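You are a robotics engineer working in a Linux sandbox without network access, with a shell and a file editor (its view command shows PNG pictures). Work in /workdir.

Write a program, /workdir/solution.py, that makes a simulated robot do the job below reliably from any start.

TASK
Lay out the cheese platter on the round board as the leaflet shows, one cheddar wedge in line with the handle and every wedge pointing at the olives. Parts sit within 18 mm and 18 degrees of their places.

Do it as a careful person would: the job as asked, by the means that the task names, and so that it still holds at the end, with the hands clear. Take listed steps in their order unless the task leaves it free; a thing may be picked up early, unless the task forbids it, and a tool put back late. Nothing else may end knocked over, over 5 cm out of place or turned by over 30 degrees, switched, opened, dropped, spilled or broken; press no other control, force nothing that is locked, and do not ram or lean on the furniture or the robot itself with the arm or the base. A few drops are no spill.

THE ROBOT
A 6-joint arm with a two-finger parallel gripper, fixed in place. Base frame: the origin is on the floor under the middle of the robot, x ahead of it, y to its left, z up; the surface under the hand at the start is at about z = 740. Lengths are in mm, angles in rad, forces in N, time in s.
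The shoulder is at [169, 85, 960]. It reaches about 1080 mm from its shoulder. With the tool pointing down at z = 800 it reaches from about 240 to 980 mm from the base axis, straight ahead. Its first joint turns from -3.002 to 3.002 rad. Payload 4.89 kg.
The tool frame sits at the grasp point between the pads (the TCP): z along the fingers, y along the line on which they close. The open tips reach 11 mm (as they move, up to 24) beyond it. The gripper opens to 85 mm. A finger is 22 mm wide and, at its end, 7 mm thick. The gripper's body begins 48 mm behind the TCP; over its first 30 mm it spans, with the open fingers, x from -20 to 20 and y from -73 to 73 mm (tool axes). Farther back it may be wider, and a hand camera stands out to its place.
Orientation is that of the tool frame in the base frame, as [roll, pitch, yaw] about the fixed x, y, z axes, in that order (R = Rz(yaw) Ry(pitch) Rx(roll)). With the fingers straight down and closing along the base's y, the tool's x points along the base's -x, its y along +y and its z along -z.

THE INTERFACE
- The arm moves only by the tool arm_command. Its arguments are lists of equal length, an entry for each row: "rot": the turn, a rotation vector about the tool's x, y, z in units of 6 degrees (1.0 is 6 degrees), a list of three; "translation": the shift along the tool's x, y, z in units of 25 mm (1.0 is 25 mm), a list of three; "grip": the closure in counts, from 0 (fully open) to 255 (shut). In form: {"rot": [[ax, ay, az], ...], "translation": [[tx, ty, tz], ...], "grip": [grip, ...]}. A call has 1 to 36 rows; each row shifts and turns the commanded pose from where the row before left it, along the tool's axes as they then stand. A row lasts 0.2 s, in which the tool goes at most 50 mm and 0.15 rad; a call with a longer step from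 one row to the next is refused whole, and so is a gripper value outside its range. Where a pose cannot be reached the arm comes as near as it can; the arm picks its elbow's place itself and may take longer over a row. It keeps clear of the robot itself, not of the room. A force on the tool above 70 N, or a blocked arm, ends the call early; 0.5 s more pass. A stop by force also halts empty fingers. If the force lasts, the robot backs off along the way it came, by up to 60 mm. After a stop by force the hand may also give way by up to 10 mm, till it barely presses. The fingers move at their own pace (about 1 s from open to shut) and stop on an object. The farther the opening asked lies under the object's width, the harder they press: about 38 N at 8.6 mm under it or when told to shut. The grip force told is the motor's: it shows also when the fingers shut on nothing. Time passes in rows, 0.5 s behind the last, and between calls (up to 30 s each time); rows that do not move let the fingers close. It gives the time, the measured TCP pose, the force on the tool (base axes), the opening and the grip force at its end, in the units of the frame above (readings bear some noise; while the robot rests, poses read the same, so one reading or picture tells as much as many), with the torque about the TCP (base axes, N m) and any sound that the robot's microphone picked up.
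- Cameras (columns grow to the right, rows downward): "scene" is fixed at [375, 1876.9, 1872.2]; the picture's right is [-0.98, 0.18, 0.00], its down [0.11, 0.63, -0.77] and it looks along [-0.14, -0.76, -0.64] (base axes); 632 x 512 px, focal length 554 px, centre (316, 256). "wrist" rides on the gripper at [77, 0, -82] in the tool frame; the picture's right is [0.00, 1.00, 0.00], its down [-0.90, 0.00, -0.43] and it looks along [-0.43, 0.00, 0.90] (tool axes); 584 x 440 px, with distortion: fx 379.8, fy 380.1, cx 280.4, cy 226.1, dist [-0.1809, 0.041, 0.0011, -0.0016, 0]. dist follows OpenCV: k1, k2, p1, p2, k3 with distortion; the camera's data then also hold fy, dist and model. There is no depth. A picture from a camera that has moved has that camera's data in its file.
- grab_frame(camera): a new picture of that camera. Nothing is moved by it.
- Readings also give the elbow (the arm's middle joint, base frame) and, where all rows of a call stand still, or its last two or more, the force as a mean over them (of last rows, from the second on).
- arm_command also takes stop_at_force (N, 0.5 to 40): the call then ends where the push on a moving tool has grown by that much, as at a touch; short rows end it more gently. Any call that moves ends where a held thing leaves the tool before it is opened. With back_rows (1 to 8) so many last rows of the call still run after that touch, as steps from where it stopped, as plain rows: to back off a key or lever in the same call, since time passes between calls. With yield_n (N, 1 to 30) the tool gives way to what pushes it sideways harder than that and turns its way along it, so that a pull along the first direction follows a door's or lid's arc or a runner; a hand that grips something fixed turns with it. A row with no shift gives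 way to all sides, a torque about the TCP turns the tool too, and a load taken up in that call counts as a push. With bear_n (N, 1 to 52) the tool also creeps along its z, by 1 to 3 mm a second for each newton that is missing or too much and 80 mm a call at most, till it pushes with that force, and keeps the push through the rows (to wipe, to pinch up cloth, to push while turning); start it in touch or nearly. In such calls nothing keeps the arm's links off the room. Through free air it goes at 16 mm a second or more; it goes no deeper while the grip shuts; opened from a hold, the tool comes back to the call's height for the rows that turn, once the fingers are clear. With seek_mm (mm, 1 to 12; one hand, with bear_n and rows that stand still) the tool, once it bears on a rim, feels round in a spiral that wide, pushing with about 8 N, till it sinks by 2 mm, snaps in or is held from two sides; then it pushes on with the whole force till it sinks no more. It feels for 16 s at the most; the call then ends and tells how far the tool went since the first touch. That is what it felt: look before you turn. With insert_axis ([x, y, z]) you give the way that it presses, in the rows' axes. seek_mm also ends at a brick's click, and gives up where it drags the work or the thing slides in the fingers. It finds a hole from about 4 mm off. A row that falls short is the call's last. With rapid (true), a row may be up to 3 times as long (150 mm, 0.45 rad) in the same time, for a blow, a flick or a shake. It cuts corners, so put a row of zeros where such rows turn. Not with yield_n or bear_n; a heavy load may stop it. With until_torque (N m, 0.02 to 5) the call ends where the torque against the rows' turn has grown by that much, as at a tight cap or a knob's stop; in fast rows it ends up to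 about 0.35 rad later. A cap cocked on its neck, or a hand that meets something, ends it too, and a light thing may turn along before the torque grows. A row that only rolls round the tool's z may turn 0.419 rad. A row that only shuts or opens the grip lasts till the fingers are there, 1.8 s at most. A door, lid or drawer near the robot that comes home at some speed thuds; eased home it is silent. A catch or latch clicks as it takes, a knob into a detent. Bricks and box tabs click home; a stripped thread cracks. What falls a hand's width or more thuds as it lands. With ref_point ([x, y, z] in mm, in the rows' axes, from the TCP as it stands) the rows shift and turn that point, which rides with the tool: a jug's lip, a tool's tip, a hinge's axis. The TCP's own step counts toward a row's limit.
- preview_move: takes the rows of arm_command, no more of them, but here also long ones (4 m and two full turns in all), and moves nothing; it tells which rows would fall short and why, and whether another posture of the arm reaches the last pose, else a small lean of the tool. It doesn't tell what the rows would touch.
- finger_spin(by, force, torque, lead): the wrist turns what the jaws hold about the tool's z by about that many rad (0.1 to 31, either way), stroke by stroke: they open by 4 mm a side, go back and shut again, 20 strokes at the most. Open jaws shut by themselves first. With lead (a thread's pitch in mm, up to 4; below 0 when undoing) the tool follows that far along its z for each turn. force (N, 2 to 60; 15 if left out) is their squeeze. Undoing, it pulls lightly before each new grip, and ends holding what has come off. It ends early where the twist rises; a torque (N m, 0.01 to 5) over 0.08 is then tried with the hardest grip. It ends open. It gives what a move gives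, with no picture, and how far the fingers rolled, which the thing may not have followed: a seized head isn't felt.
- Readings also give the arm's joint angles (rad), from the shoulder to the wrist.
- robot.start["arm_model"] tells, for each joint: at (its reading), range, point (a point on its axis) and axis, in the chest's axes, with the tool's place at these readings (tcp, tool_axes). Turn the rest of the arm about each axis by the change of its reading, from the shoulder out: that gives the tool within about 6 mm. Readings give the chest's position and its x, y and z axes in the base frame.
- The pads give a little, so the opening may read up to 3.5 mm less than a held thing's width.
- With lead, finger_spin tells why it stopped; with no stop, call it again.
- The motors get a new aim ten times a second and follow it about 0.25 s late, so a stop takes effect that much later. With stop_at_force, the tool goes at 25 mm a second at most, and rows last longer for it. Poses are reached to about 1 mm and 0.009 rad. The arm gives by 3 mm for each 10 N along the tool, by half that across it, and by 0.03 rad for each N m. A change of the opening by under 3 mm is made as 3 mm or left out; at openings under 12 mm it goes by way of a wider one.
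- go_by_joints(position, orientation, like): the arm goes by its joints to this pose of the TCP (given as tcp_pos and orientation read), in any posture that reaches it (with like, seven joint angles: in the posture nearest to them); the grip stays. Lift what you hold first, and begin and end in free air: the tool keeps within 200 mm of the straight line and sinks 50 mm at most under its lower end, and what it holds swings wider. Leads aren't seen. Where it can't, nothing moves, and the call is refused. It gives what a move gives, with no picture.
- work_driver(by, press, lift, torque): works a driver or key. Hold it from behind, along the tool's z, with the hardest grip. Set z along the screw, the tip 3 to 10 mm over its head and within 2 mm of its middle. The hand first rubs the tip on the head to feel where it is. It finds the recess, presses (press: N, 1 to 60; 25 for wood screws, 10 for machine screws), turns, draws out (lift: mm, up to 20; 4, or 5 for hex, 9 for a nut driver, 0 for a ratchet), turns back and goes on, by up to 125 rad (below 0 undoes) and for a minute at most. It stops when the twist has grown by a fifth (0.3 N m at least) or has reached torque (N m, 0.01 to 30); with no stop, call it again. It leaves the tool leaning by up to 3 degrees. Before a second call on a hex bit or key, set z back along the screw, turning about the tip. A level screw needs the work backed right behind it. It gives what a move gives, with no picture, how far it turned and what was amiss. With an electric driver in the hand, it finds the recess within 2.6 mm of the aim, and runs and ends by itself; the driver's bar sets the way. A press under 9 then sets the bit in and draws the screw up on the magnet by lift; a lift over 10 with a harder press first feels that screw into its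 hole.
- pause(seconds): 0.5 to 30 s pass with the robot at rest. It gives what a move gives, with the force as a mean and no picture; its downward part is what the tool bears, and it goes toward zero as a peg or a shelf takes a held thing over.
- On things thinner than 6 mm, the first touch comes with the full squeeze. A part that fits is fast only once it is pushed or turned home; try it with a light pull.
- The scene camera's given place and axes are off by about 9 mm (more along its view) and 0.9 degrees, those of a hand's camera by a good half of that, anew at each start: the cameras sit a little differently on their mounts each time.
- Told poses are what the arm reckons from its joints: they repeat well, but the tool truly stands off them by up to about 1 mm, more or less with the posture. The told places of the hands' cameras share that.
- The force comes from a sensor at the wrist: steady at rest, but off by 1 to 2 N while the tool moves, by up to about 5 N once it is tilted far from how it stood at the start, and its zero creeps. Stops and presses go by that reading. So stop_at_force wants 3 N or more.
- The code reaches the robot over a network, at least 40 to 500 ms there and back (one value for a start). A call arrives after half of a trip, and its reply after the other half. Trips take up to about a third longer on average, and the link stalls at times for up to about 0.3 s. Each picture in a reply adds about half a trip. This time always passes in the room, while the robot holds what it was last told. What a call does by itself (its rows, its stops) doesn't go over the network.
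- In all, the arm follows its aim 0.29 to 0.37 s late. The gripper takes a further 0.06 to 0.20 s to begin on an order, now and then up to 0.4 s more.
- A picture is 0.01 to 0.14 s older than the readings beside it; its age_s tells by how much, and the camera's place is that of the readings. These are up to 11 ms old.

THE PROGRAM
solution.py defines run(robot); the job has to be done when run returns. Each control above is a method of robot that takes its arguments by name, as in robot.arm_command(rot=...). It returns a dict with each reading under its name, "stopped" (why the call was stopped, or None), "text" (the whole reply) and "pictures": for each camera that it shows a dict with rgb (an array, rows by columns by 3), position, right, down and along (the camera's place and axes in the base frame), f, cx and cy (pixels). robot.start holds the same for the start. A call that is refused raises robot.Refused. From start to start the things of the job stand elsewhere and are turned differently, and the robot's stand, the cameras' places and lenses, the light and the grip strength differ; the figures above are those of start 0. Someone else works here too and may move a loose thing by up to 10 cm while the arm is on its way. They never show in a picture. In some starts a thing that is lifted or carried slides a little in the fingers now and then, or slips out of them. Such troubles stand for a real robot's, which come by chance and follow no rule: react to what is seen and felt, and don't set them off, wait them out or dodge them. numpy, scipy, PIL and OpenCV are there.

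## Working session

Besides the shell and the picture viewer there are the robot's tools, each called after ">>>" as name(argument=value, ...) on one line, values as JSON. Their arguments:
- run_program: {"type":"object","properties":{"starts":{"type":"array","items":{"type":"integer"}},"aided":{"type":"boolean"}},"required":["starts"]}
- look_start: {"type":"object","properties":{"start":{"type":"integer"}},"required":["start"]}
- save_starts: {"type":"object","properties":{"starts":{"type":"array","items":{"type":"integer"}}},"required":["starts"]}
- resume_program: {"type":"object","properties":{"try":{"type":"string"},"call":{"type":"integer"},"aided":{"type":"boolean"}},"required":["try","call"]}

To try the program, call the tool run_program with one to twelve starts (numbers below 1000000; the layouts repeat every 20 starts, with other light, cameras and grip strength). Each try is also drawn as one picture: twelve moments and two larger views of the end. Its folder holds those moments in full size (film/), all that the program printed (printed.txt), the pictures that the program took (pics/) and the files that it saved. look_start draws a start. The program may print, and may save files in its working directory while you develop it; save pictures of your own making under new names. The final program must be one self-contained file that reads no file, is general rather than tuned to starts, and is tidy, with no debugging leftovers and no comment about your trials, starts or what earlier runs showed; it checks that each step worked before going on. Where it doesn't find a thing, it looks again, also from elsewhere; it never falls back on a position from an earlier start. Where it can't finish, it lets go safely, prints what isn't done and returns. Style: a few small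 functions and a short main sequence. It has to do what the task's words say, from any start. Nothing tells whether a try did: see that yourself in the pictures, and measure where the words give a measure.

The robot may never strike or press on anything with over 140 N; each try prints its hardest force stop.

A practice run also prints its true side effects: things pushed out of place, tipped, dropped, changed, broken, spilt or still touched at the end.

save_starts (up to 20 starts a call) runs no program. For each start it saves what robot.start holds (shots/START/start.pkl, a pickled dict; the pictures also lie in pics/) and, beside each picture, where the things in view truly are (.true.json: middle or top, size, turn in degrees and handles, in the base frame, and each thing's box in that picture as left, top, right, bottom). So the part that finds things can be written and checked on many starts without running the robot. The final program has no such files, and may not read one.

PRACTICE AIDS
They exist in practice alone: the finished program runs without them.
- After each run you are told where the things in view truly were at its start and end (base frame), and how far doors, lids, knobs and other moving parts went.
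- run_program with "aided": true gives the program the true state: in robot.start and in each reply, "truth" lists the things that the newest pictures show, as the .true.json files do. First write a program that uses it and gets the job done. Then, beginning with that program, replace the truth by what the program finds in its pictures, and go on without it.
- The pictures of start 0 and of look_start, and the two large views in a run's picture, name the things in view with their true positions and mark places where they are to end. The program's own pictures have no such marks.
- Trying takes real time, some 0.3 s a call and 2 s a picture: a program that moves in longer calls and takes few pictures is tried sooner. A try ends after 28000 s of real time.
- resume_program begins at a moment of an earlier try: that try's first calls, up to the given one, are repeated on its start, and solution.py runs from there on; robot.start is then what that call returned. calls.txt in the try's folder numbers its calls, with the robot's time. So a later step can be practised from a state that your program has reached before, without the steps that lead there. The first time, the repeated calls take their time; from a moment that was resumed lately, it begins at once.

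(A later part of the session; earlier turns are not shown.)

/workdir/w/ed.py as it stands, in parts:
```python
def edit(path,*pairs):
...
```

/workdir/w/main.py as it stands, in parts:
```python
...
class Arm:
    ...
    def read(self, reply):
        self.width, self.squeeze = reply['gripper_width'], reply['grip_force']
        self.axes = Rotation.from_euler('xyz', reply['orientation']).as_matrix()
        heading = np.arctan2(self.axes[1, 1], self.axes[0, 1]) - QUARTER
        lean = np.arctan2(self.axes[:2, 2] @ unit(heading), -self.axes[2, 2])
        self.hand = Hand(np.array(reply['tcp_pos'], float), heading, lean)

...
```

```bash
cd /workdir; ls; ls w; cat w/main.py
```

```text
pics
runs
shots
solution.py
start0
w
S.png
W.png
a.png
b.png
cam.py
data.py
debug.py
ed.py
ev.py
lib0.py
lib1.py
load.py
m2.py
main.py
mont.py
mounts.pkl
plane.pkl
rows.pkl
t1.py
t2.py
t3.py
t4.py
t5.py
t6.py
t7.py
t8.py
t9.py
v_base.py
v_board.py
v_parts.py
"""Lays out the cheese platter on the round board as its leaflet shows.

Lengths are in mm and angles in rad. A pose on the table is (x, y, angle).
"""
from collections import namedtuple
from dataclasses import dataclass

import cv2
import numpy as np
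from scipy.optimize import least_squares
from scipy.spatial.transform import Rotation

TABLE_Z, TRAY_Z, BOARD_Z = 740.0, 744.0, 756.0
BOARD_RADIUS = 165.0
CARRY_Z = 797.0                     # a carried part's foot passes over the olive bowl
FIRST_JOINT = np.array([60.0, 0.0])
UP = np.array([0.0, 0.0, 1.0])
QUARTER = np.pi / 2
STRETCH = 808.0                     # the most that upper arm and forearm are asked to span

# The leaflet's steps: kind, distance from the board's middle, degrees counter-clockwise from the handle.
LEAFLET = {'olives': (0, [0]), 'cheddar': (77, [0, 120, 240]), 'brie': (77, [60, 180, 300]),
           'honey': (124, [30]), 'almonds': (124, [150]), 'cranberries': (124, [270]),
           'rose': (124, [90, 210, 330]), 'bar': (140, [0, 120, 240]), 'ham': (140, [60, 180, 300])}
NEAR_ENOUGH = 8.0                   # mm and degrees; a part farther off is laid again
TOLERANCE = 18.0                    # mm and degrees


class Stuck(Exception):
    """The job cannot go on."""


# ---------------------------------------------------------------- geometry

def wrap(angle, period=2 * np.pi):
    return (angle + period / 2) % period - period / 2


def unit(angle):
    return np.stack([np.cos(angle), np.sin(angle)], -1)


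def turned(points, angle):
    return points @ np.array([unit(angle), unit(angle + QUARTER)])


def placed(points, pose):
    return turned(points, pose[2]) + pose[:2]


def at_height(points, z):
    return np.concatenate([points, np.broadcast_to(z, np.shape(points)[:-1])[..., None]], -1)


def apart(a, b):
    return np.linalg.norm(a[..., :2] - b[..., :2], axis=-1)


def bearing(point):
    return np.arctan2(*(point[:2] - FIRST_JOINT)[::-1])


def grid(centre, radius, step):
    ticks = step * np.arange(-(radius // step), radius // step + 1)
    return np.dstack(np.meshgrid(ticks, ticks)) + centre


def outline(corners, count=60):
    """Evenly spaced points and outward normals of a counter-clockwise polygon."""
    ring = np.vstack([corners, corners[:1]])
    sides = np.diff(ring, axis=0)
    lengths = np.hypot(*sides.T)
    ends = np.cumsum(lengths)
    along = (np.arange(count) + 0.5) * ends[-1] / count
    i = np.searchsorted(ends, along)
    directions = sides[i] / lengths[i, None]
    return ring[i + 1] - directions * (ends[i] - along)[:, None], turned(directions, -QUARTER)


def wedge(length, width):
    half = np.array([(length / 2 - 0.5, width / 4), (length / 2 - 2.2, width / 2), (-length / 2, 1.7)])
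    return outline(np.vstack([half, half[::-1] * [1, -1]]))


def block(length, width):
    return outline(np.array([(-1, -1), (1, -1), (1, 1), (-1, 1)]) * [length / 2, width / 2])


def disc(diameter):
    normals = unit(np.radians(np.arange(0, 360, 6)))
    return diameter / 2 * normals, normals


# ---------------------------------------------------------------- the parts

# period: the turn after which a part looks the same, 0 if round. seen_at: the height of its visible outline.
# grips: cost by the hand's heading to the part's axis (degrees). The soft ham is only taken end to end.
Kind = namedtuple('Kind', 'outline period height seen_at grips')
ACROSS_WEDGE = {0: 0, 180: 0, 15: 0.3, -15: 0.3, 165: 0.3, 195: 0.3}
KINDS = {
    'olives': Kind(disc(54.6), 0, 34, 34, {0: 0}),
    'cheddar': Kind(wedge(62, 35.6), 2 * np.pi, 20, 20, {**ACROSS_WEDGE, 90: 0.8, -90: 0.8, 150: 2, 210: 2}),
    'brie': Kind(wedge(60, 38), 2 * np.pi, 22, 22, ACROSS_WEDGE),
    'honey': Kind(disc(46), 0, 28, 28, {0: 0}),
    'almonds': Kind(disc(46), 0, 28, 28, {0: 0}),
    'cranberries': Kind(disc(46), 0, 28, 28, {0: 0}),
    'rose': Kind(disc(34), 0, 24, 18, {0: 0}),
    'bar': Kind(block(42, 22), np.pi, 19, 19, {0: 0, 90: 0.3}),
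    'ham': Kind(block(52, 21), np.pi, 17, 9, {90: 0})}
POTS = ('olives', 'honey', 'almonds', 'cranberries')

# Bounds on each kind's traits: redness and yellowness beside the board's wood, grain, mottle, contrast, fit.
LOOKS = {
    'olives': [(-0.35, 0.1), (-0.1, 1.0), (0.06, 9), (0, 9), (0.4, 9), (0.46, 1)],
    'cheddar': [(-0.05, 0.45), (0.15, 1.3), (0, 0.06), (0, 0.25), (0.12, 9), (0.48, 1)],
    'brie': [(-0.42, -0.12), (-0.35, -0.08), (0, 0.04), (0, 0.04), (0.01, 9), (0.5, 1)],
    'honey': [(-0.3, 0.5), (-0.25, 1.9), (0, 0.07), (0, 9), (0.1, 9), (0.48, 1)],
    'almonds': [(0.03, 0.38), (0.08, 0.5), (0.07, 9), (0, 9), (0.4, 9), (0.46, 1)],
    'cranberries': [(-0.1, 0.55), (-0.45, -0.05), (0.07, 9), (0, 9), (0.4, 9), (0.46, 1)],
    'rose': [(0.2, 1.0), (-0.25, 0.15), (0.06, 9), (0, 9), (0.2, 9), (0.36, 1)],
    'bar': [(-0.35, -0.04), (-0.14, 0.17), (0, 0.05), (0, 0.12), (0.06, 9), (0.48, 1)],
    'ham': [(0.12, 0.65), (-0.28, 0.03), (0, 0.09), (0, 0.35), (0.15, 9), (0.4, 1)]}


@dataclass(eq=False)
class Part:
    name: str
    pose: np.ndarray
    fit: float = 0.0

    @property
    def edge(self):
        return placed(KINDS[self.name].outline[0], self.pose)

    def error(self, pose):
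        """The greater of the distance (mm) and the turn (degrees) to that pose."""
        period = KINDS[self.name].period
        return max(apart(self.pose, pose), np.degrees(abs(wrap(self.pose[2] - pose[2], period))) if period else 0)


# ---------------------------------------------------------------- seeing the board

class Picture:
    """A wrist picture as log lightness, redness and yellowness. mount corrects the camera's told place."""

    def __init__(self, shot, mount):
        self.shot, self.mount = shot, mount
        self.place = np.array(shot['position'], float)
        self.axes = np.array([shot['right'], shot['down'], shot['along']], float)
        self.centre = (self.place + self.axes[2] * (BOARD_Z - self.place[2]) / self.axes[2, 2])[:2]
        blur = max(0.7, 250 / (self.place[2] - BOARD_Z))
        r, g, b = cv2.split(np.log(cv2.GaussianBlur(shot['rgb'].astype(np.float32), (0, 0), blur) + 6))
        self.colour = cv2.merge([(r + g + b) / 3, r - g, g - b])

    def project(self, points):
        local = (points - self.place) @ self.axes.T - self.mount[:3]
        local = local @ Rotation.from_rotvec(self.mount[3:]).as_matrix()
        x, y = np.moveaxis(local[..., :2] / np.maximum(local[..., 2:], 1), -1, 0).clip(-1.3, 1.3)
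        k1, k2, p1, p2, k3 = self.shot['dist']
        rr = x * x + y * y
        gain = 1 + rr * (k1 + rr * (k2 + rr * k3))
        u = self.shot['f'] * (x * gain + 2 * p1 * x * y + p2 * (rr + 2 * x * x)) + self.shot['cx']
        v = self.shot['fy'] * (y * gain + 2 * p2 * x * y + p1 * (rr + 2 * y * y)) + self.shot['cy']
        return np.stack([u, v], -1)

    def sample(self, points):
        """Colours at a table of points in space; NaN outside the picture."""
        pixels = self.project(points).astype(np.float32)
        return cv2.remap(self.colour, pixels, None, cv2.INTER_LINEAR, borderValue=(np.nan,) * 3)

    def board_tint(self, points):
        return self.sample(points) @ np.float32([0, 1, -0.3])

    def shows(self, part):
        """Whether the part would be seen whole, clear of the borders and of the open fingers."""
        u, v = self.project(at_height(part.edge, BOARD_Z + 12)).T
        return bool(np.all((abs(u - 292) < 275) & (v > 15) & (v < np.where(abs(u - 275) < 120, 420, 275))))


# Points (x, y) and normals of the board's edge, with the handle along x.
RIM = np.hstack([BOARD_RADIUS * unit(np.radians(np.arange(15, 346, 3))), unit(np.radians(np.arange(15, 346, 3)))])
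HANDLE = np.array([(x, 26.0 * side, 0, side) for x in range(174, 204, 3) for side in (-1, 1)]
                  + [(222, y, 1, 0) for y in range(-6, 7, 3)])


def spot_board(picture, step=3.0):
    """The board's rough pose, and how much of its rim and of its handle shows."""
    cells = grid(picture.centre, 600, step)
    tint = cv2.GaussianBlur(picture.board_tint(at_height(cells, BOARD_Z - 4)), (5, 5), 1.2)
    fall = -np.nan_to_num(np.dstack(np.gradient(tint)[::-1]))
    fall /= np.hypot(np.linalg.norm(fall, axis=2, keepdims=True), 0.01)
    ring = grid(0, BOARD_RADIUS + 2 * step, step)
    radius = np.maximum(np.linalg.norm(ring, axis=2, keepdims=True), 1)
    weight = np.maximum(1 - abs(radius - BOARD_RADIUS) / step, 0)
    rim = sum(cv2.filter2D(fall[..., i], -1, (ring / radius * weight / weight.sum())[..., i]) for i in (0, 1))
    centre = cells.reshape(-1, 2)[rim.argmax()]

    def handle(angle):
        spots = (turned(HANDLE[:, :2], angle) + centre - cells[0, 0]) / step
        column, row = np.rint(spots).astype(int).clip(0, len(cells) - 1).T
        return (fall[row, column] * turned(HANDLE[:, 2:], angle)).sum(1).mean()

    angle = max(np.radians(np.arange(-180, 180)), key=handle)
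    return np.append(centre, angle), rim.max(), handle(angle)


def board_edge(picture, pose):
    """Points and normals of the board's outline: its foot where the side faces the camera, else its top."""
    edge = np.vstack([RIM, HANDLE])
    points, normals = placed(edge[:, :2], pose), turned(edge[:, 2:], pose[2])
    facing = ((picture.place[:2] - points) * normals).sum(1) > 0
    return at_height(points, np.where(facing, TABLE_Z, BOARD_Z)), at_height(normals, 0.0)


def trace_board(picture, pose, reach):
    """Indices and pixels of the outline's points that show as a step from board to table."""
    points, normals = board_edge(picture, pose)
    offsets = np.arange(-reach - 2, reach + 2.1, 0.25)
    tint = picture.board_tint(points[:, None] + offsets[:, None] * normals[:, None])
    fall = np.nan_to_num(cv2.blur(tint[:, :-12] - tint[:, 12:], (5, 1)))
    best = fall.argmax(1)
    seen = np.flatnonzero((fall.max(1) > 0.06) & (best > 0) & (best < fall.shape[1] - 1))
    return seen, picture.project(points[seen] + offsets[best[seen] + 6, None] * normals[seen])


def fit_board(pictures, guess, reaches):
    """Fits the board's pose, and the camera's mount if the guess has one appended. Also gives the share that fits."""
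    scale = np.array([30, 30, 0.1, 12, 12, 12, 0.015, 0.015, 0.015])[:len(guess)]

    def misfit(change):
        x, errors = guess + scale * change, []
        for picture, (seen, pixels) in zip(pictures, traces):
            picture.mount = x[3:] if len(x) > 3 else picture.mount
            points, normals = (a[seen] for a in board_edge(picture, x))
            model = picture.project(points)
            along = picture.project(points + np.cross(UP, normals)) - model
            errors.append(((pixels - model) * turned(along, QUARTER)).sum(1) / np.linalg.norm(along, axis=1))
        return np.concatenate(errors + [change])

    change = np.zeros(len(guess))
    for reach in reaches:
        traces = [trace_board(picture, guess + scale * change, reach) for picture in pictures]
        change = least_squares(misfit, change, loss='cauchy', f_scale=reach / 5).x
    share = np.sum(abs(misfit(change)[:-len(guess)]) < 1.5) / len(pictures) / (len(RIM) + len(HANDLE))
    return guess + scale * change, share


@dataclass
class Board:
    pose: np.ndarray
    wood: np.ndarray

    def floor(self, points):
        return np.where(apart(points, self.pose) < BOARD_RADIUS, BOARD_Z, TRAY_Z)

    def places(self, name):
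        """Poses for that kind: wedges point at the middle, bars and rolls lie along the rim."""
        radius, degrees = LEAFLET[name]
        across = QUARTER if KINDS[name].period == np.pi else 0
        return [np.append(self.pose[:2] + radius * unit(a), a + across) for a in self.pose[2] + np.radians(degrees)]


# ---------------------------------------------------------------- seeing the parts

def edge_field(colour, step):
    """Edges as doubled-angle vectors of length up to 1, whatever their contrast and sign."""
    dy, dx = np.nan_to_num(np.gradient(colour, step, axis=(0, 1)))
    field = cv2.merge([(dx * dx - dy * dy).sum(2), 2 * (dx * dy).sum(2)])
    power = cv2.dilate((dx * dx + dy * dy).sum(2), np.ones((3, 3))) + 0.008 ** 2
    return cv2.GaussianBlur(field / power[..., None], (0, 0), 0.6 / step)


def outline_fit(name, field, step, angle):
    """For each cell, how well the edges follow that kind's outline set there at that angle."""
    points, normals = KINDS[name].outline
    if name in POTS:
        points, normals = np.vstack([points, points - 3.2 * normals]), np.vstack([normals, normals])
    half = int(np.hypot(*points.T).max() / step) + 2
    columns, rows = np.maximum(1 - abs(np.arange(-half, half + 1) - turned(points, angle).T[..., None] / step), 0)
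    doubled = unit(2 * (np.arctan2(normals[:, 1], normals[:, 0]) + angle)) / len(points)
    return sum(cv2.filter2D(field[..., i], -1, rows.T * doubled[:, i] @ columns) for i in (0, 1))


def scan(picture, board, name, centre, radius, step, angles):
    """Parts whose outline fits the picture's edges within the radius, the best first."""
    cells = grid(centre[:2], radius + 36, step)
    field = edge_field(picture.sample(at_height(cells, board.floor(cells) + KINDS[name].seen_at)), step)
    fits = np.array([outline_fit(name, field, step, angle) for angle in angles])
    fit = fits.max(0) * (apart(cells, centre) <= radius)
    peaks = (fit == cv2.dilate(fit, np.ones((11, 11)))) & (fit > 0.28)
    poses = np.dstack([cells, angles[fits.argmax(0)]])[peaks]
    return sorted((Part(name, pose, f) for pose, f in zip(poses, fit[peaks])), key=lambda part: -part.fit)


def traits(picture, board, part):
    """Redness, yellowness, grain and mottle within the outline, its contrast all round, and its fit."""
    kind = KINDS[part.name]
    points, normals = kind.outline

    def colours(spots, height):
        return picture.sample(at_height(placed(spots, part.pose), board.floor(part.pose) + height))

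    inside = colours(np.linspace(0.1, 0.7, 7)[:, None, None] * points, kind.seen_at)
    tint = np.median(inside[..., 1:], (0, 1))
    grain = np.median(abs(np.diff(inside[:6, :, 0], 2, axis=0)))
    mottle = np.percentile(np.linalg.norm(inside[..., 1:] - tint, axis=2), 80)
    if part.name in POTS:
        light = colours(points - np.array([0.5, 1.5, 2.5, 4, 5.5])[:, None, None] * normals, kind.seen_at)[..., 0]
        contrast = light[:3].max(0) - light[3:].min(0)
    else:
        facing = turned(normals, part.pose[2]) @ (picture.place[:2] - part.pose[:2]) > 0
        outside = colours((points + 3.5 * normals)[None], np.where(facing, 0, kind.height))[0]
        contrast = np.linalg.norm(outside[:, 1:] - tint, axis=1)
    return np.array([*(tint - board.wood), grain, mottle, np.percentile(contrast, 15), part.fit])


def looks_right(picture, board, part, lenient=False):
< truncated lines 355-419 >
...p_force']
        self.axes = Rotation.from_euler('xyz', reply['orientation']).as_matrix()
        heading = np.arctan2(self.axes[1, 1], self.axes[0, 1]) - QUARTER
        lean = np.arctan2(self.axes[:2, 2] @ unit(heading), -self.axes[2, 2])
        self.hand = Hand(np.array(reply['tcp_pos'], float), heading, lean)

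    def send(self, turns, shifts, **options):
        """Runs rows of turns (rad) and shifts (mm); False if they were stopped."""
        for i in range(0, len(turns), 36):
            rows = slice(i, i + 36)
            reply = self.robot.arm_command(rot=(np.degrees(turns[rows]) / 6).tolist(),
                                           translation=(shifts[rows] / 25).tolist(),
                                           grip=[self.counts] * len(turns[rows]), **options)
            self.read(reply)
            if reply['stopped']:
                return False
        return True

    def go(self, goal, step=40, **options):
        """Moves straight, turning the way that keeps the last joint off its limit; False if it didn't get there."""
        start = self.hand
        before, after = start.posture()[0], goal.posture()[0]
        turn = after + wrap(goal.heading - after) - before - wrap(start.heading - before)
        tilt, shift = goal.lean - start.lean, goal.point - start.point
        count = int(np.hypot(np.linalg.norm(shift) / step, np.hypot(turn, tilt) / 0.13)) + 1
        path = [Hand(start.point + shift * t, start.heading + turn * t, start.lean + tilt * t).drawn_in()
                for t in np.arange(1, count + 1) / count]
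        frames = np.array([self.axes] + [hand.axes for hand in path])
        turns = Rotation.from_matrix(frames[:-1].transpose(0, 2, 1) @ frames[1:]).as_rotvec()
        shifts = np.einsum('ni,nij->nj', np.diff([hand.point for hand in [start] + path], axis=0), frames[:-1])
        return self.send(turns, shifts, **options) and np.linalg.norm(self.hand.point - goal.point) < 12

    def lower(self, goal):
        """Goes down gently till there or in touch; gives the height left."""
        self.go(goal, step=4, stop_at_force=4)
        return self.hand.point[2] - goal.point[2]

    def ask_opening(self, width):
        self.counts = int(np.clip(round((85 - width) * 3), 0, 255))

    def grip(self, width):
        self.ask_opening(width)
        self.send(np.zeros((4, 3)), np.zeros((4, 3)))

    def view(self, point, distance, heading):
        """Aims the camera at a point of the table, from as straight above as the arm reaches."""
        self.ask_opening(85)
        for tilt in np.radians(np.arange(0, 51, 10)):
            hand = Hand(None, heading, tilt - np.radians(25.5))
            camera = np.append(point[:2] - distance * np.sin(tilt) * unit(heading), BOARD_Z + distance * np.cos(tilt))
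            hand = hand._replace(point=camera - hand.axes @ [77, 0, -82])
            if hand.reachable():
                return self.go(hand)
        return False


# ---------------------------------------------------------------- planning a move

Move = namedtuple('Move', 'cost part goal width pick place')


def span(name, offset):
    """The middle and the width of what lies between the pads when the hand heads that way over a part."""
    along, across = turned(outline(KINDS[name].outline[0], 600)[0], -offset).T
    low, high = np.percentile(across[abs(along) <= 11], [0, 100])
    return (low + high) / 2, high - low


def grasp(pose, floor, offset, lean, middle, width):
    """The hand that holds a part at this pose, the finger tips just clear of the floor."""
    tip = 24 - 13.3 * ((width - 12) / 73) ** 2
    height = tip * np.cos(lean) + 11 * abs(np.sin(lean)) + 3.5
    heading = pose[2] + offset
    point = pose[:2] + turned(np.array([(11 - height) * np.tan(lean), middle]), heading)
    return Hand(np.append(point, floor + height), heading, lean)


def effort(hand, width, obstacles):
    """The cost of a grasp: endless out of reach, and high where the open fingers come near other things."""
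    if not (hand.reachable() and hand.raised(65).reachable()):
        return np.inf
    along, across = abs(turned(obstacles - hand.point[:2], -hand.heading)).T
    gaps = np.array([along - 11 - 15 * abs(hand.lean), abs(across - width / 2 - 9) - 9])
    clearance = (np.linalg.norm(gaps.clip(0), axis=0) + gaps.max(0).clip(max=0)).min(initial=15)
    twist = abs(wrap(hand.heading - hand.posture()[0]))
    return 0.3 * max(2 - clearance, 0) + 0.02 * (15 - clearance) + 0.08 * twist


def plan(part, goal, others, board):
    """The cheapest way to take the part to the goal, or None."""
    kind, floor = KINDS[part.name], board.floor(part.pose)
    obstacles = np.vstack([np.empty((0, 2))] + [other.edge for other in others])
    if len(obstacles) and apart(obstacles[:, None], Part(part.name, goal).edge).min() < 3:
        return None
    around = obstacles if floor == BOARD_Z else np.vstack([obstacles, placed(RIM[:, :2], board.pose)])
    spins = np.arange(0, 6.28, kind.period or np.radians(15))

    def best(pose, z, things):
        hands = [grasp(pose, z, offset + spin, lean, middle, width) for spin in spins]
        return min(((effort(hand, width, things), hand) for hand in hands), key=lambda option: option[0])

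    moves = []
    for offset, cost in zip(np.radians(list(kind.grips)), kind.grips.values()):
        middle, width = span(part.name, offset)
        for lean in np.radians([0, 8, -8, -14, -20, -25, -30, -35, -40]):
            (taking, pick), (laying, place) = best(part.pose, floor, around), best(goal, BOARD_Z, obstacles)
            if taking + laying < np.inf:
                moves.append(Move(cost + taking + laying + 2 * abs(lean), part, goal, width, pick, place))
                break
    return min(moves, key=lambda move: move.cost, default=None)


# ---------------------------------------------------------------- the job

class Platter:
    """What is known of the board and the parts, and the steps that change it."""

    def __init__(self, robot):
        self.robot, self.arm = robot, Arm(robot)
        self.mount, self.board, self.leaflet, self.parts = np.zeros(6), None, None, []

    def snap(self):
        return Picture(self.robot.grab_frame(camera='wrist')['pictures']['wrist'], self.mount)

    def view_board(self, centre, turn=0.0):
        heading = bearing(centre) + turn
        self.arm.view(centre[:2] + 45 * unit(heading), 440, heading)
        return self.snap()

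    def find_board(self):
        """Sweeps the table for the board; gives its rough pose and a picture of it from above."""
        for distance, direction in [(d, a) for d in (450, 330) for a in (-0.25, 0.45, -0.95, 1.15)]:
            self.arm.go(Hand(np.append(FIRST_JOINT + distance * unit(direction), 1200), direction, 0.0))
            pose, rim, _ = spot_board(self.snap())
            for turn in (0, -1.2, 1.2) if rim > 0.4 else ():
                picture = self.view_board(pose, turn)
                pose, rim, handle = spot_board(picture)
                if rim > 0.55 and handle > 0.65:
                    return pose, picture
        raise Stuck('the board was not found')

    def calibrate(self):
        """Fits the board's pose and the camera's mount together, from views all round, high and low."""
        for _ in range(3):
            pose, picture = self.find_board()
            wood = np.nanmedian(picture.sample(at_height(grid(pose[:2], 110, 3), BOARD_Z)), (0, 1))[1:]
            pictures = [picture, self.view_board(pose, -1.6), self.view_board(pose, 1.6)]
            for ahead, aside, turn in ((100, 0, 2.0), (40, 130, 0.0), (100, 0, 0.0), (40, -130, 0.0), (100, 0, -2.2)):
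                heading = bearing(pose) + turn
                spot = pose[:2] + turned(np.array([ahead, aside]), heading)
                self.arm.go(Hand(np.append(spot, BOARD_Z + 100), heading, 0.0))
                pictures.append(self.snap())
            x, share = fit_board(pictures, np.append(pose, self.mount), (16, 8, 3))
            if share > 0.35:
                self.mount, self.board, self.leaflet = x[3:], Board(x[:3], wood), x[:3]
                return
        raise Stuck('the board could not be measured')

    def under_leaflet(self, point):
        """Whether a point lies where the leaflet stands, beyond the handle; its drawings are no parts."""
        ahead, aside = turned(point[:2] - self.leaflet[:2], -self.leaflet[2])
        return ahead > 215 and abs(aside) < 260

    def take_stock(self, picture, radius):
        """Brings the list of parts up to date with a picture; gives the parts that have gone."""
        fresh = [measure(picture, self.board, old) if picture.shows(old) else old for old in self.parts]
        gone = [old for old, new in zip(self.parts, fresh) if new is None]
        self.parts = list(filter(None, fresh))
        for part in find_parts(picture, self.board, radius):
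            if not self.under_leaflet(part.pose) and all(apart(part.pose, p.pose) > 18 for p in self.parts):
                self.parts.append(part)
        return gone

    def check_board(self):
        """Measures the board and all that lies on it anew, from a second side if something seems gone."""
        for turn in (0.0, -1.2):
            picture = self.view_board(self.board.pose, turn)
            pose, share = fit_board([picture], self.board.pose, (6, 3))
            if share < 0.6:
                pose, picture = self.find_board()
                pose, _ = fit_board([picture], pose, (6, 3))
            self.board.pose = pose
            if not self.take_stock(picture, 240):
                return

    def survey(self, point, turn=0.0):
        heading = bearing(point) + turn
        if not self.under_leaflet(point) and self.arm.view(point[:2] + 35 * unit(heading), 380, heading):
            self.take_stock(self.snap(), 260)

    def lookouts(self):
        """Points to survey, with turns of the hand: the trays on both sides of the board first."""
        trays = [(0, 330), (0, -330)]
        spots = trays + [(0, 0), (120, 380), (120, -380), (-170, 330), (-170, -330), (-220, 0), (0, 480), (0, -480)]
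        return [(placed(np.array(spot), self.leaflet), turn)
                for spot, turn in zip(trays + spots + trays, [0, 0] + [-1.3] * len(spots) + [1.3, 1.3])]

    def open_places(self, name, tolerance=NEAR_ENOUGH):
        return [goal for goal in self.board.places(name)
                if not any(p.name == name and p.error(goal) < tolerance for p in self.parts)]

    def loose(self, name):
        return [p for p in self.parts
                if p.name == name and all(p.error(goal) >= NEAR_ENOUGH for goal in self.board.places(name))]

    def plan(self, part, goal):
        return plan(part, goal, [other for other in self.parts if other is not part], self.board)

    def choose(self, name):
        """The next move for that kind: a stray on the board first, else the part that is hardest to reach."""
        goals = self.open_places(name)
        for part in sorted(self.loose(name), key=lambda p: (-self.board.floor(p.pose), -apart(p.pose, FIRST_JOINT))):
            moves = list(filter(None, (self.plan(part, goal) for goal in goals)))
            if moves:
                return min(moves, key=lambda move: move.cost + apart(part.pose, move.goal) / 1000)
        return None

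    def next_move(self, name):
        """Clears strays of other kinds that may be in the way, and searches till there is a part to move."""
        lookouts = iter(self.lookouts())
        while self.open_places(name):
            strays = [n for n in LEAFLET if any(self.board.floor(p.pose) == BOARD_Z for p in self.loose(n))]
            move = next(filter(None, map(self.choose, [name] + strays)), None)
            lookout = None if move else next(lookouts, None)
            if lookout is None:
                return move
            self.survey(*lookout)
        return None

    def approach(self, move):
        """Hovers over the part and measures it closely; gives the move made exact, or None if it has gone."""
        self.arm.ask_opening(move.width + 12)
        for _ in range(3):
            self.arm.go(move.pick.raised(65))
            picture = self.snap()
            part = measure(picture, self.board, move.part)
            self.parts.remove(move.part)
            if part is None:
                return None
            self.parts.append(part)
            move = self.plan(part, move.goal)
            if move is None:
                return None
            if abs(wrap(move.pick.heading - self.arm.hand.heading)) < 0.3:
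                return move
        return None

    def pick(self, move):
        """Lowers the open fingers round the part and closes them; whether they hold it."""
        self.arm.go(move.pick.raised(38))
        if self.arm.lower(move.pick) > 5:
            return False
        self.arm.grip(move.width - 3.8)
        return self.arm.width < move.width + 3 and (self.arm.squeeze > 1.5 or move.part.name == 'ham')

    def carry(self, end):
        """Takes the held part over the others and sets it down; False if it was lost or found no room."""
        start, top = self.arm.hand, max(end.point[2] + CARRY_Z - BOARD_Z, self.arm.hand.point[2])
        return (self.arm.go(start.raised(top - start.point[2]), step=12)
                and self.arm.go(end.raised(top - end.point[2]), step=25) and self.arm.lower(end) < 15)

    def let_go(self, opening):
        self.arm.grip(opening)
        self.arm.go(self.arm.hand.raised(max(BOARD_Z + 85 - self.arm.hand.point[2], 0)), step=20)

    def lay(self, move):
        """Takes a part to its place, or back to where it lay if it can't be set down there."""
        move = self.approach(move)
        if move is None:
            return
        if self.pick(move):
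            source = self.arm.hand
            if self.carry(move.place.raised(source.point[2] - move.pick.point[2])):
                move.part.pose = move.goal
            elif self.arm.squeeze > 1.5 and not self.carry(source):
                self.arm.lower(self.arm.hand.raised(source.point[2] - self.arm.hand.point[2]))
        self.let_go(move.width + 11)

    def undone(self):
        return [name for name in LEAFLET for _ in self.open_places(name, TOLERANCE)]


def run(robot):
    platter = Platter(robot)
    arm = platter.arm
    try:
        arm.go(arm.hand.raised(max(1150 - arm.hand.point[2], 0)))
        platter.calibrate()
        for lookout in platter.lookouts()[:2]:
            platter.survey(*lookout)
        for name in list(LEAFLET) * 2:
            for _ in range(len(LEAFLET[name][1]) + 4):
                move = platter.next_move(name)
                if move is None:
                    break
                platter.lay(move)
                platter.check_board()
        print('Not in place:', ', '.join(platter.undone())) if platter.undone() else print('The platter is laid out.')
    except (Stuck, robot.Refused) as trouble:
        print('The platter is not finished:', trouble)
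```

```bash
cd /workdir; cat w/debug.py; echo ------; cat w/ev.py; echo ------; cat w/load.py; echo -----; cat w/ed.py
```

```text
# ================= practice logging =================
import pickle, time
_run = run
def run(robot):
    log = []; state = {}
    def T(): return state.get('clock', 0)
    ac = robot.arm_command; gf = robot.grab_frame
    class R:
        Refused = robot.Refused; start = robot.start
        def arm_command(s, **k):
            r = ac(**k); state['clock'] = r['clock']
            if r['stopped']: note('STOP', r['stopped'][:70], np.round(r['tcp_pos']), np.round(r['force'], 1), r['gripper_width'], r['grip_force'])
            return r
        def grab_frame(s, **k):
            r = gf(**k); p = state['p']
            log.append(dict(truth=r.get('truth'), mount=p.mount, board=p.board and (p.board.pose, p.board.wood), hand=tuple(p.arm.hand), width=p.arm.width,
                            tag=state.get('tag'), parts=[(q.name, q.pose) for q in p.parts]))
            if r.get('truth'):
                old = state.get('truth'); state['truth'] = r['truth']
                if old and len(old) == len(r['truth']):
                    for a, b in zip(old, r['truth']):
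                        d = np.linalg.norm(np.subtract(a['centre'], b['centre']))
                        if d > 4 and a['name'] == b['name'] and not (state.get('held') is not None and apart(np.array(a['centre']), state['held']) < 12): note('TRUTH moved', a['name'], a['centre'], b['centre'], b['yaw'], b['tilt'])
                state['held'] = None if state.get('tag') != 'pick' else state.get('held')
            return r
    lines = []; loud = []
    def note(*a):
        lines.append(f'{T():6.1f} #{len(log)} ' + ' '.join(map(str, a)))
        if str(a[0]).split()[0].isupper(): loud.append(lines[-1][:170])
    def hook(cls, name, before=None, after=None):
        f = getattr(cls, name)
        def g(s, *a, **k):
            if cls is Platter: state['p'] = s; state['tag'] = name
            if before: before(s, *a)
            r = f(s, *a, **k)
            if after: after(s, r, *a)
            return r
        setattr(cls, name, g)
    np.set_printoptions(precision=1, suppress=True, linewidth=200)
    def stock(s): return ' '.join(f'{n[:3]}{sum(p.name == n for p in s.parts)}' for n in LEAFLET)
    hook(Platter, 'calibrate', after=lambda s, r: note('calibrated', s.board.pose * [1, 1, 57.3], s.mount * [1, 1, 1, 57.3, 57.3, 57.3], s.board.wood * 100))
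    hook(Platter, 'survey', after=lambda s, r, *a: note('survey' if len(log) < 12 else 'SURVEY', a[0], stock(s)))
    hook(Platter, 'find_board', after=lambda s, r: note('found' if s.board is None else 'REFOUND', r[0]))
    def checked(s, r):
        err = [(p.name, round(float(min(p.error(g) for g in s.board.places(p.name))), 1)) for p in s.parts if s.board.floor(p.pose) == BOARD_Z]
        ok = all(sum(p.name == n for p in s.parts) == len(LEAFLET[n][1]) for n in LEAFLET) and all(e[1] < 8 for e in err)
        note('check' if ok else 'CHECK', stock(s), 'worst', max(err, key=lambda e: e[1], default=None)); state['err'] = err
    hook(Platter, 'check_board', after=checked)
    hook(Platter, 'approach', after=lambda s, r, m: note('approach', m.part.name, m.part.pose * [1, 1, 57.3], 'd', (r.part.pose - m.part.pose) * [1, 1, 57.3], 'fit', round(r.part.fit, 2), 'cost', round(r.cost, 2), 'w', r.width, 'lean', round(np.degrees(r.pick.lean)), round(r.pick.posture()[1])) if r else note('LOST at hover', m.part.name, m.part.pose))
    def picking(s, m): state['held'] = m.part.pose
    hook(Platter, 'pick', before=picking, after=lambda s, r, m: note('pick' if r else 'PICK failed', m.part.name, s.arm.hand.point - m.pick.point, s.arm.width, s.arm.squeeze))
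    hook(Platter, 'carry', after=lambda s, r, *a: note('carry' if r is True or r is np.True_ else f'CARRY {r}', s.arm.hand.point - a[0].point, s.arm.width, s.arm.squeeze))
    t0 = time.process_time()
    try:
        _run(R())
    finally:
        print('\n'.join(loud[:7]), len(loud), 'events')
        print('time', T(), 'cpu', round(time.process_time() - t0), 'pics', len(log), 'worst', sorted(state.get('err', []), key=lambda e: -e[1])[:3])
        open('log.txt', 'w').write('\n'.join(lines) + '\n'); pickle.dump(log, open('log.pkl', 'wb'))
------
"""traits and measure errors of true parts in logged pictures"""
from load import *
from multiprocessing import Pool
cv2.setNumThreads(1)
NAME={'olive':'olives','cheddar':'cheddar','brie':'brie','bar':'bar','ham':'ham','honey':'honey','almond':'almonds','rose':'rose','cranberry pot':'cranberries'}
def truths(e):
    out=[]
    for t in e['truth'] or []:
        k=[v for n,v in NAME.items() if n in t['name']]
        if k and t['tilt']<5 and (abs(t['foot_top_z'][0]-744)<1.5 or abs(t['foot_top_z'][0]-756)<1.5):
            out.append(S.Part(k[0],np.array([*t['centre'][:2],np.radians(t['yaw']+(90 if k[0] in('bar','ham') else 0))])))
    return out
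def job(a):
    d,n=a; r=RUNS[d]; p,b,e=r.pic(n); rows=[]
    if b is None: return rows
    T=truths(e)+[S.Part(nm,ps) for nm,ps in e['parts'] if nm=='cranberries' and e['tag']!='pick']
    if e['truth']:
        t=e['truth'][0]; h=np.radians(t['yaw']+90); off=b.pose[:2]-(np.array(t['centre'][:2])-28.5*S.unit(h))
        for q in T:
            if q.name!='cranberries': q.pose[:2]+=off
    for t in T:
        k=S.KINDS[t.name]; u,v=p.project(S.at_height(t.edge,b.floor(t.pose)+k.seen_at)).T
        near=np.hypot(*(t.pose[:2]-e['hand'][0][:2]))<15 and e['tag'] in('approach','pick')
        if not near and not(u.min()>12 and u.max()<572 and v.min()>12 and v.max()<275): continue
        if e['tag'] in('approach','pick') and not near: continue
        turns=np.radians(np.arange(-9,10,1.5)) if k.period else np.zeros(1)
        c=S.scan(p,b,t.name,t.pose,7,.75,t.pose[2]+turns)[:1]; q=c[0] if c else t
        rows.append(dict(d=d,n=n,tag=e['tag'],k=t.name,fit=q.fit,err=q.pose-t.pose,tr=S.traits(p,b,q),ok=S.measure(p,b,t) is not None,strict=S.looks_right(p,b,q),on=b.floor(t.pose)==756,heading=e['hand'][1]))
    return rows
if __name__=='__main__':
    import os; exec(os.environ.get('X',''))
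    every=int(sys.argv[1]); RUNS={d:Run(d) for d in sys.argv[2:]}
    J=[(d,n) for d,r in RUNS.items() for n in range(1,len(r.log)+1) if r.log[n-1]['tag'] in('approach','pick') or r.log[n-1]['tag']=='survey' and n<30 or n%every==0]
    rows=sum(Pool(2).map(job,J,4),[]); pickle.dump(rows,open('w/rows.pkl','wb'))
    np.set_printoptions(precision=2,suppress=True,linewidth=200)
    for k in S.KINDS:
        for tags in(('survey','check_board'),('approach',),('pick',)):
            R=[r for r in rows if r['k']==k and r['tag'] in tags]
            if not R: continue
            g=lambda s:np.array([r[s] for r in R]); tr=g('tr')
            print(f"{k[:7]:7} {tags[0][:4]} n{len(R):3} ok{g('ok').mean():.2f} str{g('strict').mean():.2f} fit",np.percentile(g('fit'),[0,5,50]),'err',np.percentile(np.hypot(*g('err')[:,:2].T),[50,100]).round(1),np.degrees(abs(g('err')[:,2]).max()).round(),' '.join(f"{a:.2f}..{b:.2f}" for a,b in zip(np.nanmin(tr,0),np.nanmax(tr,0))))
------
import sys,glob,json,pickle,cv2,numpy as np,warnings
sys.path.insert(0,'w'); warnings.simplefilter('ignore')
import main as S
np.set_printoptions(precision=3,suppress=True,linewidth=170)
class Run:
    def __init__(s,d):
        s.d=d if d.startswith('runs') else sorted(glob.glob(f'runs/*_start{d}'))[-1]
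        s.log=pickle.load(open(s.d+'/log.pkl','rb')); s.files=sorted(glob.glob(s.d+'/pics/*_wrist.json'),key=lambda f:int(f.split('/')[-1].split('_')[0]))[1:]
    def pic(s,n):
        f=s.files[n-1]; j=json.load(open(f)); j['rgb']=cv2.imread(f[:-5]+'.png')[:,:,::-1].copy()
        e=s.log[n-1]; return S.Picture(j,e['mount']), e['board'] and S.Board(*e['board']), e
def sheet(ims,n=3,out='w/a.png'):
    ims=list(ims)
    while len(ims)%n: ims.append(ims[0]*0)
    cv2.imwrite(out,np.vstack([np.hstack(ims[r:r+n]) for r in range(0,len(ims),n)]))
def show(r,ns,n=3,scale=1):
    ims=[]
    for i in ns:
        p,b,e=r.pic(i); im=p.shot['rgb'][:,:,::-1].copy()
        for name,pose in e['parts']:
            for q in p.project(S.at_height(S.Part(name,pose).edge[::3],b.floor(pose)+S.KINDS[name].seen_at)): cv2.circle(im,tuple(q.astype(int).tolist()),1,(0,255,0),-1)
        cv2.putText(im,f"{i} {e['tag']}",(5,20),0,.6,(255,0,0),2); ims.append(cv2.resize(im,None,fx=scale,fy=scale,interpolation=cv2.INTER_AREA))
    sheet(ims,n)
-----
def edit(path,*pairs):
    s=open(path).read()
    for a,b in pairs:
        if isinstance(a,tuple):
            i=s.index(a[0]); j=s.index(a[1],i); s=s[:i]+b+s[j:]
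        else:
            assert s.count(a)==1,(s.count(a),a); s=s.replace(a,b)
    open(path,'w').write(s)
```

```bash
cd /workdir; sed -n 350,425p w/main.py; nproc; ls runs | tail -5
```

```text
    @property
    def axes(self):
        return Rotation.from_euler('ZY', [self.heading, -self.lean]).as_matrix() @ np.diag([-1.0, 1.0, -1.0])

    def raised(self, by):
        return self._replace(point=self.point + by * UP)

    def posture(self):
        """The direction of the arm's plane, and the distance from the shoulder to the first wrist joint."""
        along = self.axes[:, 2]
        wrist = self.point - 242 * along - np.append(FIRST_JOINT, 960)
        plane = np.arctan2(wrist[1], wrist[0]) - np.arcsin(134 / max(np.hypot(*wrist[:2]), 135))
        link = np.cross(along, np.append(unit(plane + QUARTER), 0))
        joint = wrist - 100 * link / np.linalg.norm(link)
        return plane, np.hypot(joint[:2] @ unit(plane), joint[2])

    def reachable(self):
        plane, stretch = self.posture()
        return stretch < STRETCH and abs(wrap(self.heading - plane)) < 2.9 and apart(self.point, FIRST_JOINT) > 220

    def drawn_in(self):
        """This pose, moved toward the base as far as the arm is too short for it."""
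        plane, stretch = self.posture()
        return self._replace(point=self.point - max(stretch - STRETCH, 0) * np.append(unit(plane), 0))


class Arm:
    def __init__(self, robot):
        self.robot, self.counts = robot, 0
        self.read(robot.start)

    def read(self, reply):
        self.width, self.squeeze = reply['gripper_width'], reply['grip_force']
        self.axes = Rotation.from_euler('xyz', reply['orientation']).as_matrix()
        heading = np.arctan2(self.axes[1, 1], self.axes[0, 1]) - QUARTER
        lean = np.arctan2(self.axes[:2, 2] @ unit(heading), -self.axes[2, 2])
        self.hand = Hand(np.array(reply['tcp_pos'], float), heading, lean)

    def send(self, turns, shifts, **options):
        """Runs rows of turns (rad) and shifts (mm); False if they were stopped."""
        for i in range(0, len(turns), 36):
            rows = slice(i, i + 36)
            reply = self.robot.arm_command(rot=(np.degrees(turns[rows]) / 6).tolist(),
                                           translation=(shifts[rows] / 25).tolist(),
                                           grip=[self.counts] * len(turns[rows]), **options)
            self.read(reply)
            if reply['stopped']:
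                return False
        return True

    def go(self, goal, step=40, **options):
        """Moves straight, turning the way that keeps the last joint off its limit; False if it didn't get there."""
        start = self.hand
        before, after = start.posture()[0], goal.posture()[0]
        turn = after + wrap(goal.heading - after) - before - wrap(start.heading - before)
        tilt, shift = goal.lean - start.lean, goal.point - start.point
        count = int(np.hypot(np.linalg.norm(shift) / step, np.hypot(turn, tilt) / 0.13)) + 1
        path = [Hand(start.point + shift * t, start.heading + turn * t, start.lean + tilt * t).drawn_in()
                for t in np.arange(1, count + 1) / count]
        frames = np.array([self.axes] + [hand.axes for hand in path])
        turns = Rotation.from_matrix(frames[:-1].transpose(0, 2, 1) @ frames[1:]).as_rotvec()
        shifts = np.einsum('ni,nij->nj', np.diff([hand.point for hand in [start] + path], axis=0), frames[:-1])
        return self.send(turns, shifts, **options) and np.linalg.norm(self.hand.point - goal.point) < 12

    def lower(self, goal):
        """Goes down gently till there or in touch; gives the height left."""
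        self.go(goal, step=4, stop_at_force=4)
        return self.hand.point[2] - goal.point[2]

    def ask_opening(self, width):
        self.counts = int(np.clip(round((85 - width) * 3), 0, 255))

    def grip(self, width):
        self.ask_opening(width)
        self.send(np.zeros((4, 3)), np.zeros((4, 3)))

2
013_start6
013_start9
014_start23
015_start23
015_start28
```

View /workdir/start0/pics/000_scene.png

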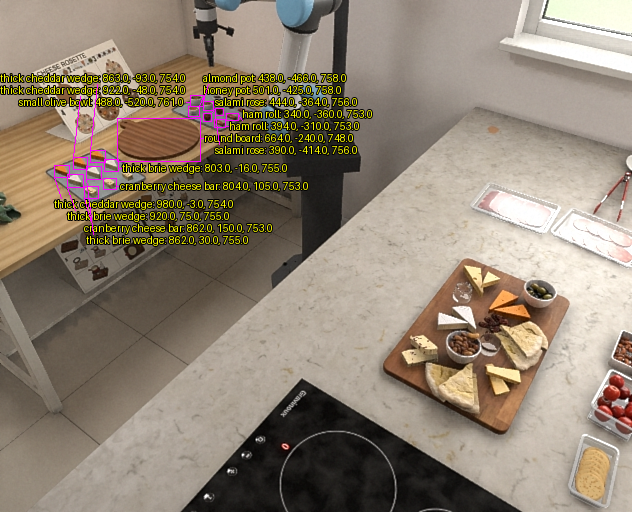

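```bash
cd /workdir; sed -n 300,350p w/main.py
```

```text
    def colours(spots, height):
        return picture.sample(at_height(placed(spots, part.pose), board.floor(part.pose) + height))

    inside = colours(np.linspace(0.1, 0.7, 7)[:, None, None] * points, kind.seen_at)
    tint = np.median(inside[..., 1:], (0, 1))
    grain = np.median(abs(np.diff(inside[:6, :, 0], 2, axis=0)))
    mottle = np.percentile(np.linalg.norm(inside[..., 1:] - tint, axis=2), 80)
    if part.name in POTS:
        light = colours(points - np.array([0.5, 1.5, 2.5, 4, 5.5])[:, None, None] * normals, kind.seen_at)[..., 0]
        contrast = light[:3].max(0) - light[3:].min(0)
    else:
        facing = turned(normals, part.pose[2]) @ (picture.place[:2] - part.pose[:2]) > 0
        outside = colours((points + 3.5 * normals)[None], np.where(facing, 0, kind.height))[0]
        contrast = np.linalg.norm(outside[:, 1:] - tint, axis=1)
    return np.array([*(tint - board.wood), grain, mottle, np.percentile(contrast, 15), part.fit])


def looks_right(picture, board, part, lenient=False):
    """Whether the traits lie within that kind's bounds; leniently, with any contrast and a poorer fit."""
    low, high = np.transpose(LOOKS[part.name])
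    if lenient:
        low[-2:] = -np.inf, 0.85 * low[-1]
    if part.fit < low[-1]:
        return False
    found = traits(picture, board, part)
    return bool(np.all((low <= found) & (found <= high)))


def measure(picture, board, part):
    """The part measured finely close to where it is thought to be, or None if it isn't there."""
    turns = np.radians(np.arange(-9, 10, 1.5)) if KINDS[part.name].period else np.zeros(1)
    for best in scan(picture, board, part.name, part.pose, 8, 0.75, part.pose[2] + turns)[:1]:
        if apart(best.pose, part.pose) < 7 and looks_right(picture, board, best, lenient=True):
            return best
    return None


def find_parts(picture, board, radius):
    """All parts that show within the radius of the picture's middle, the surest first."""
    found = [measure(picture, board, rough) for name, kind in KINDS.items()
             for rough in scan(picture, board, name, picture.centre, radius, 2.0, np.arange(0, kind.period + 0.01, 0.13))
             if looks_right(picture, board, rough, lenient=True) and picture.shows(rough)]
    return sorted((part for part in found if part and looks_right(picture, board, part)), key=lambda part: -part.fit)


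# ---------------------------------------------------------------- the arm

class Hand(namedtuple('Hand', 'point heading lean')):
    """A tool pose: the camera looks toward heading, and the fingers lean that way from straight down."""

    @property
```

```bash
cd /workdir; python3 - <<'E'
import sys; sys.path.insert(0,'w')
from ed import edit
edit('w/main.py',
("'olives': [(-0.35, 0.1), (-0.1, 1.0), (0.06, 9)","'olives': [(-0.35, 0.1), (-0.1, 1.0), (0.05, 9)"),
("(-0.25, 1.9), (0, 0.07)","(-0.25, 1.9), (0, 0.05)"),
("(0.08, 0.5), (0.07, 9)","(0.08, 0.5), (0.05, 9)"),
("(-0.45, -0.05), (0.07, 9)","(-0.45, -0.05), (0.05, 9)"),
("(-0.25, 0.15), (0.06, 9)","(-0.25, 0.15), (0.045, 9)"),
)
E
cat w/main.py w/debug.py > solution.py; python3 -c "import ast;ast.parse(open('solution.py').read())"
```

```text
(no output)
```

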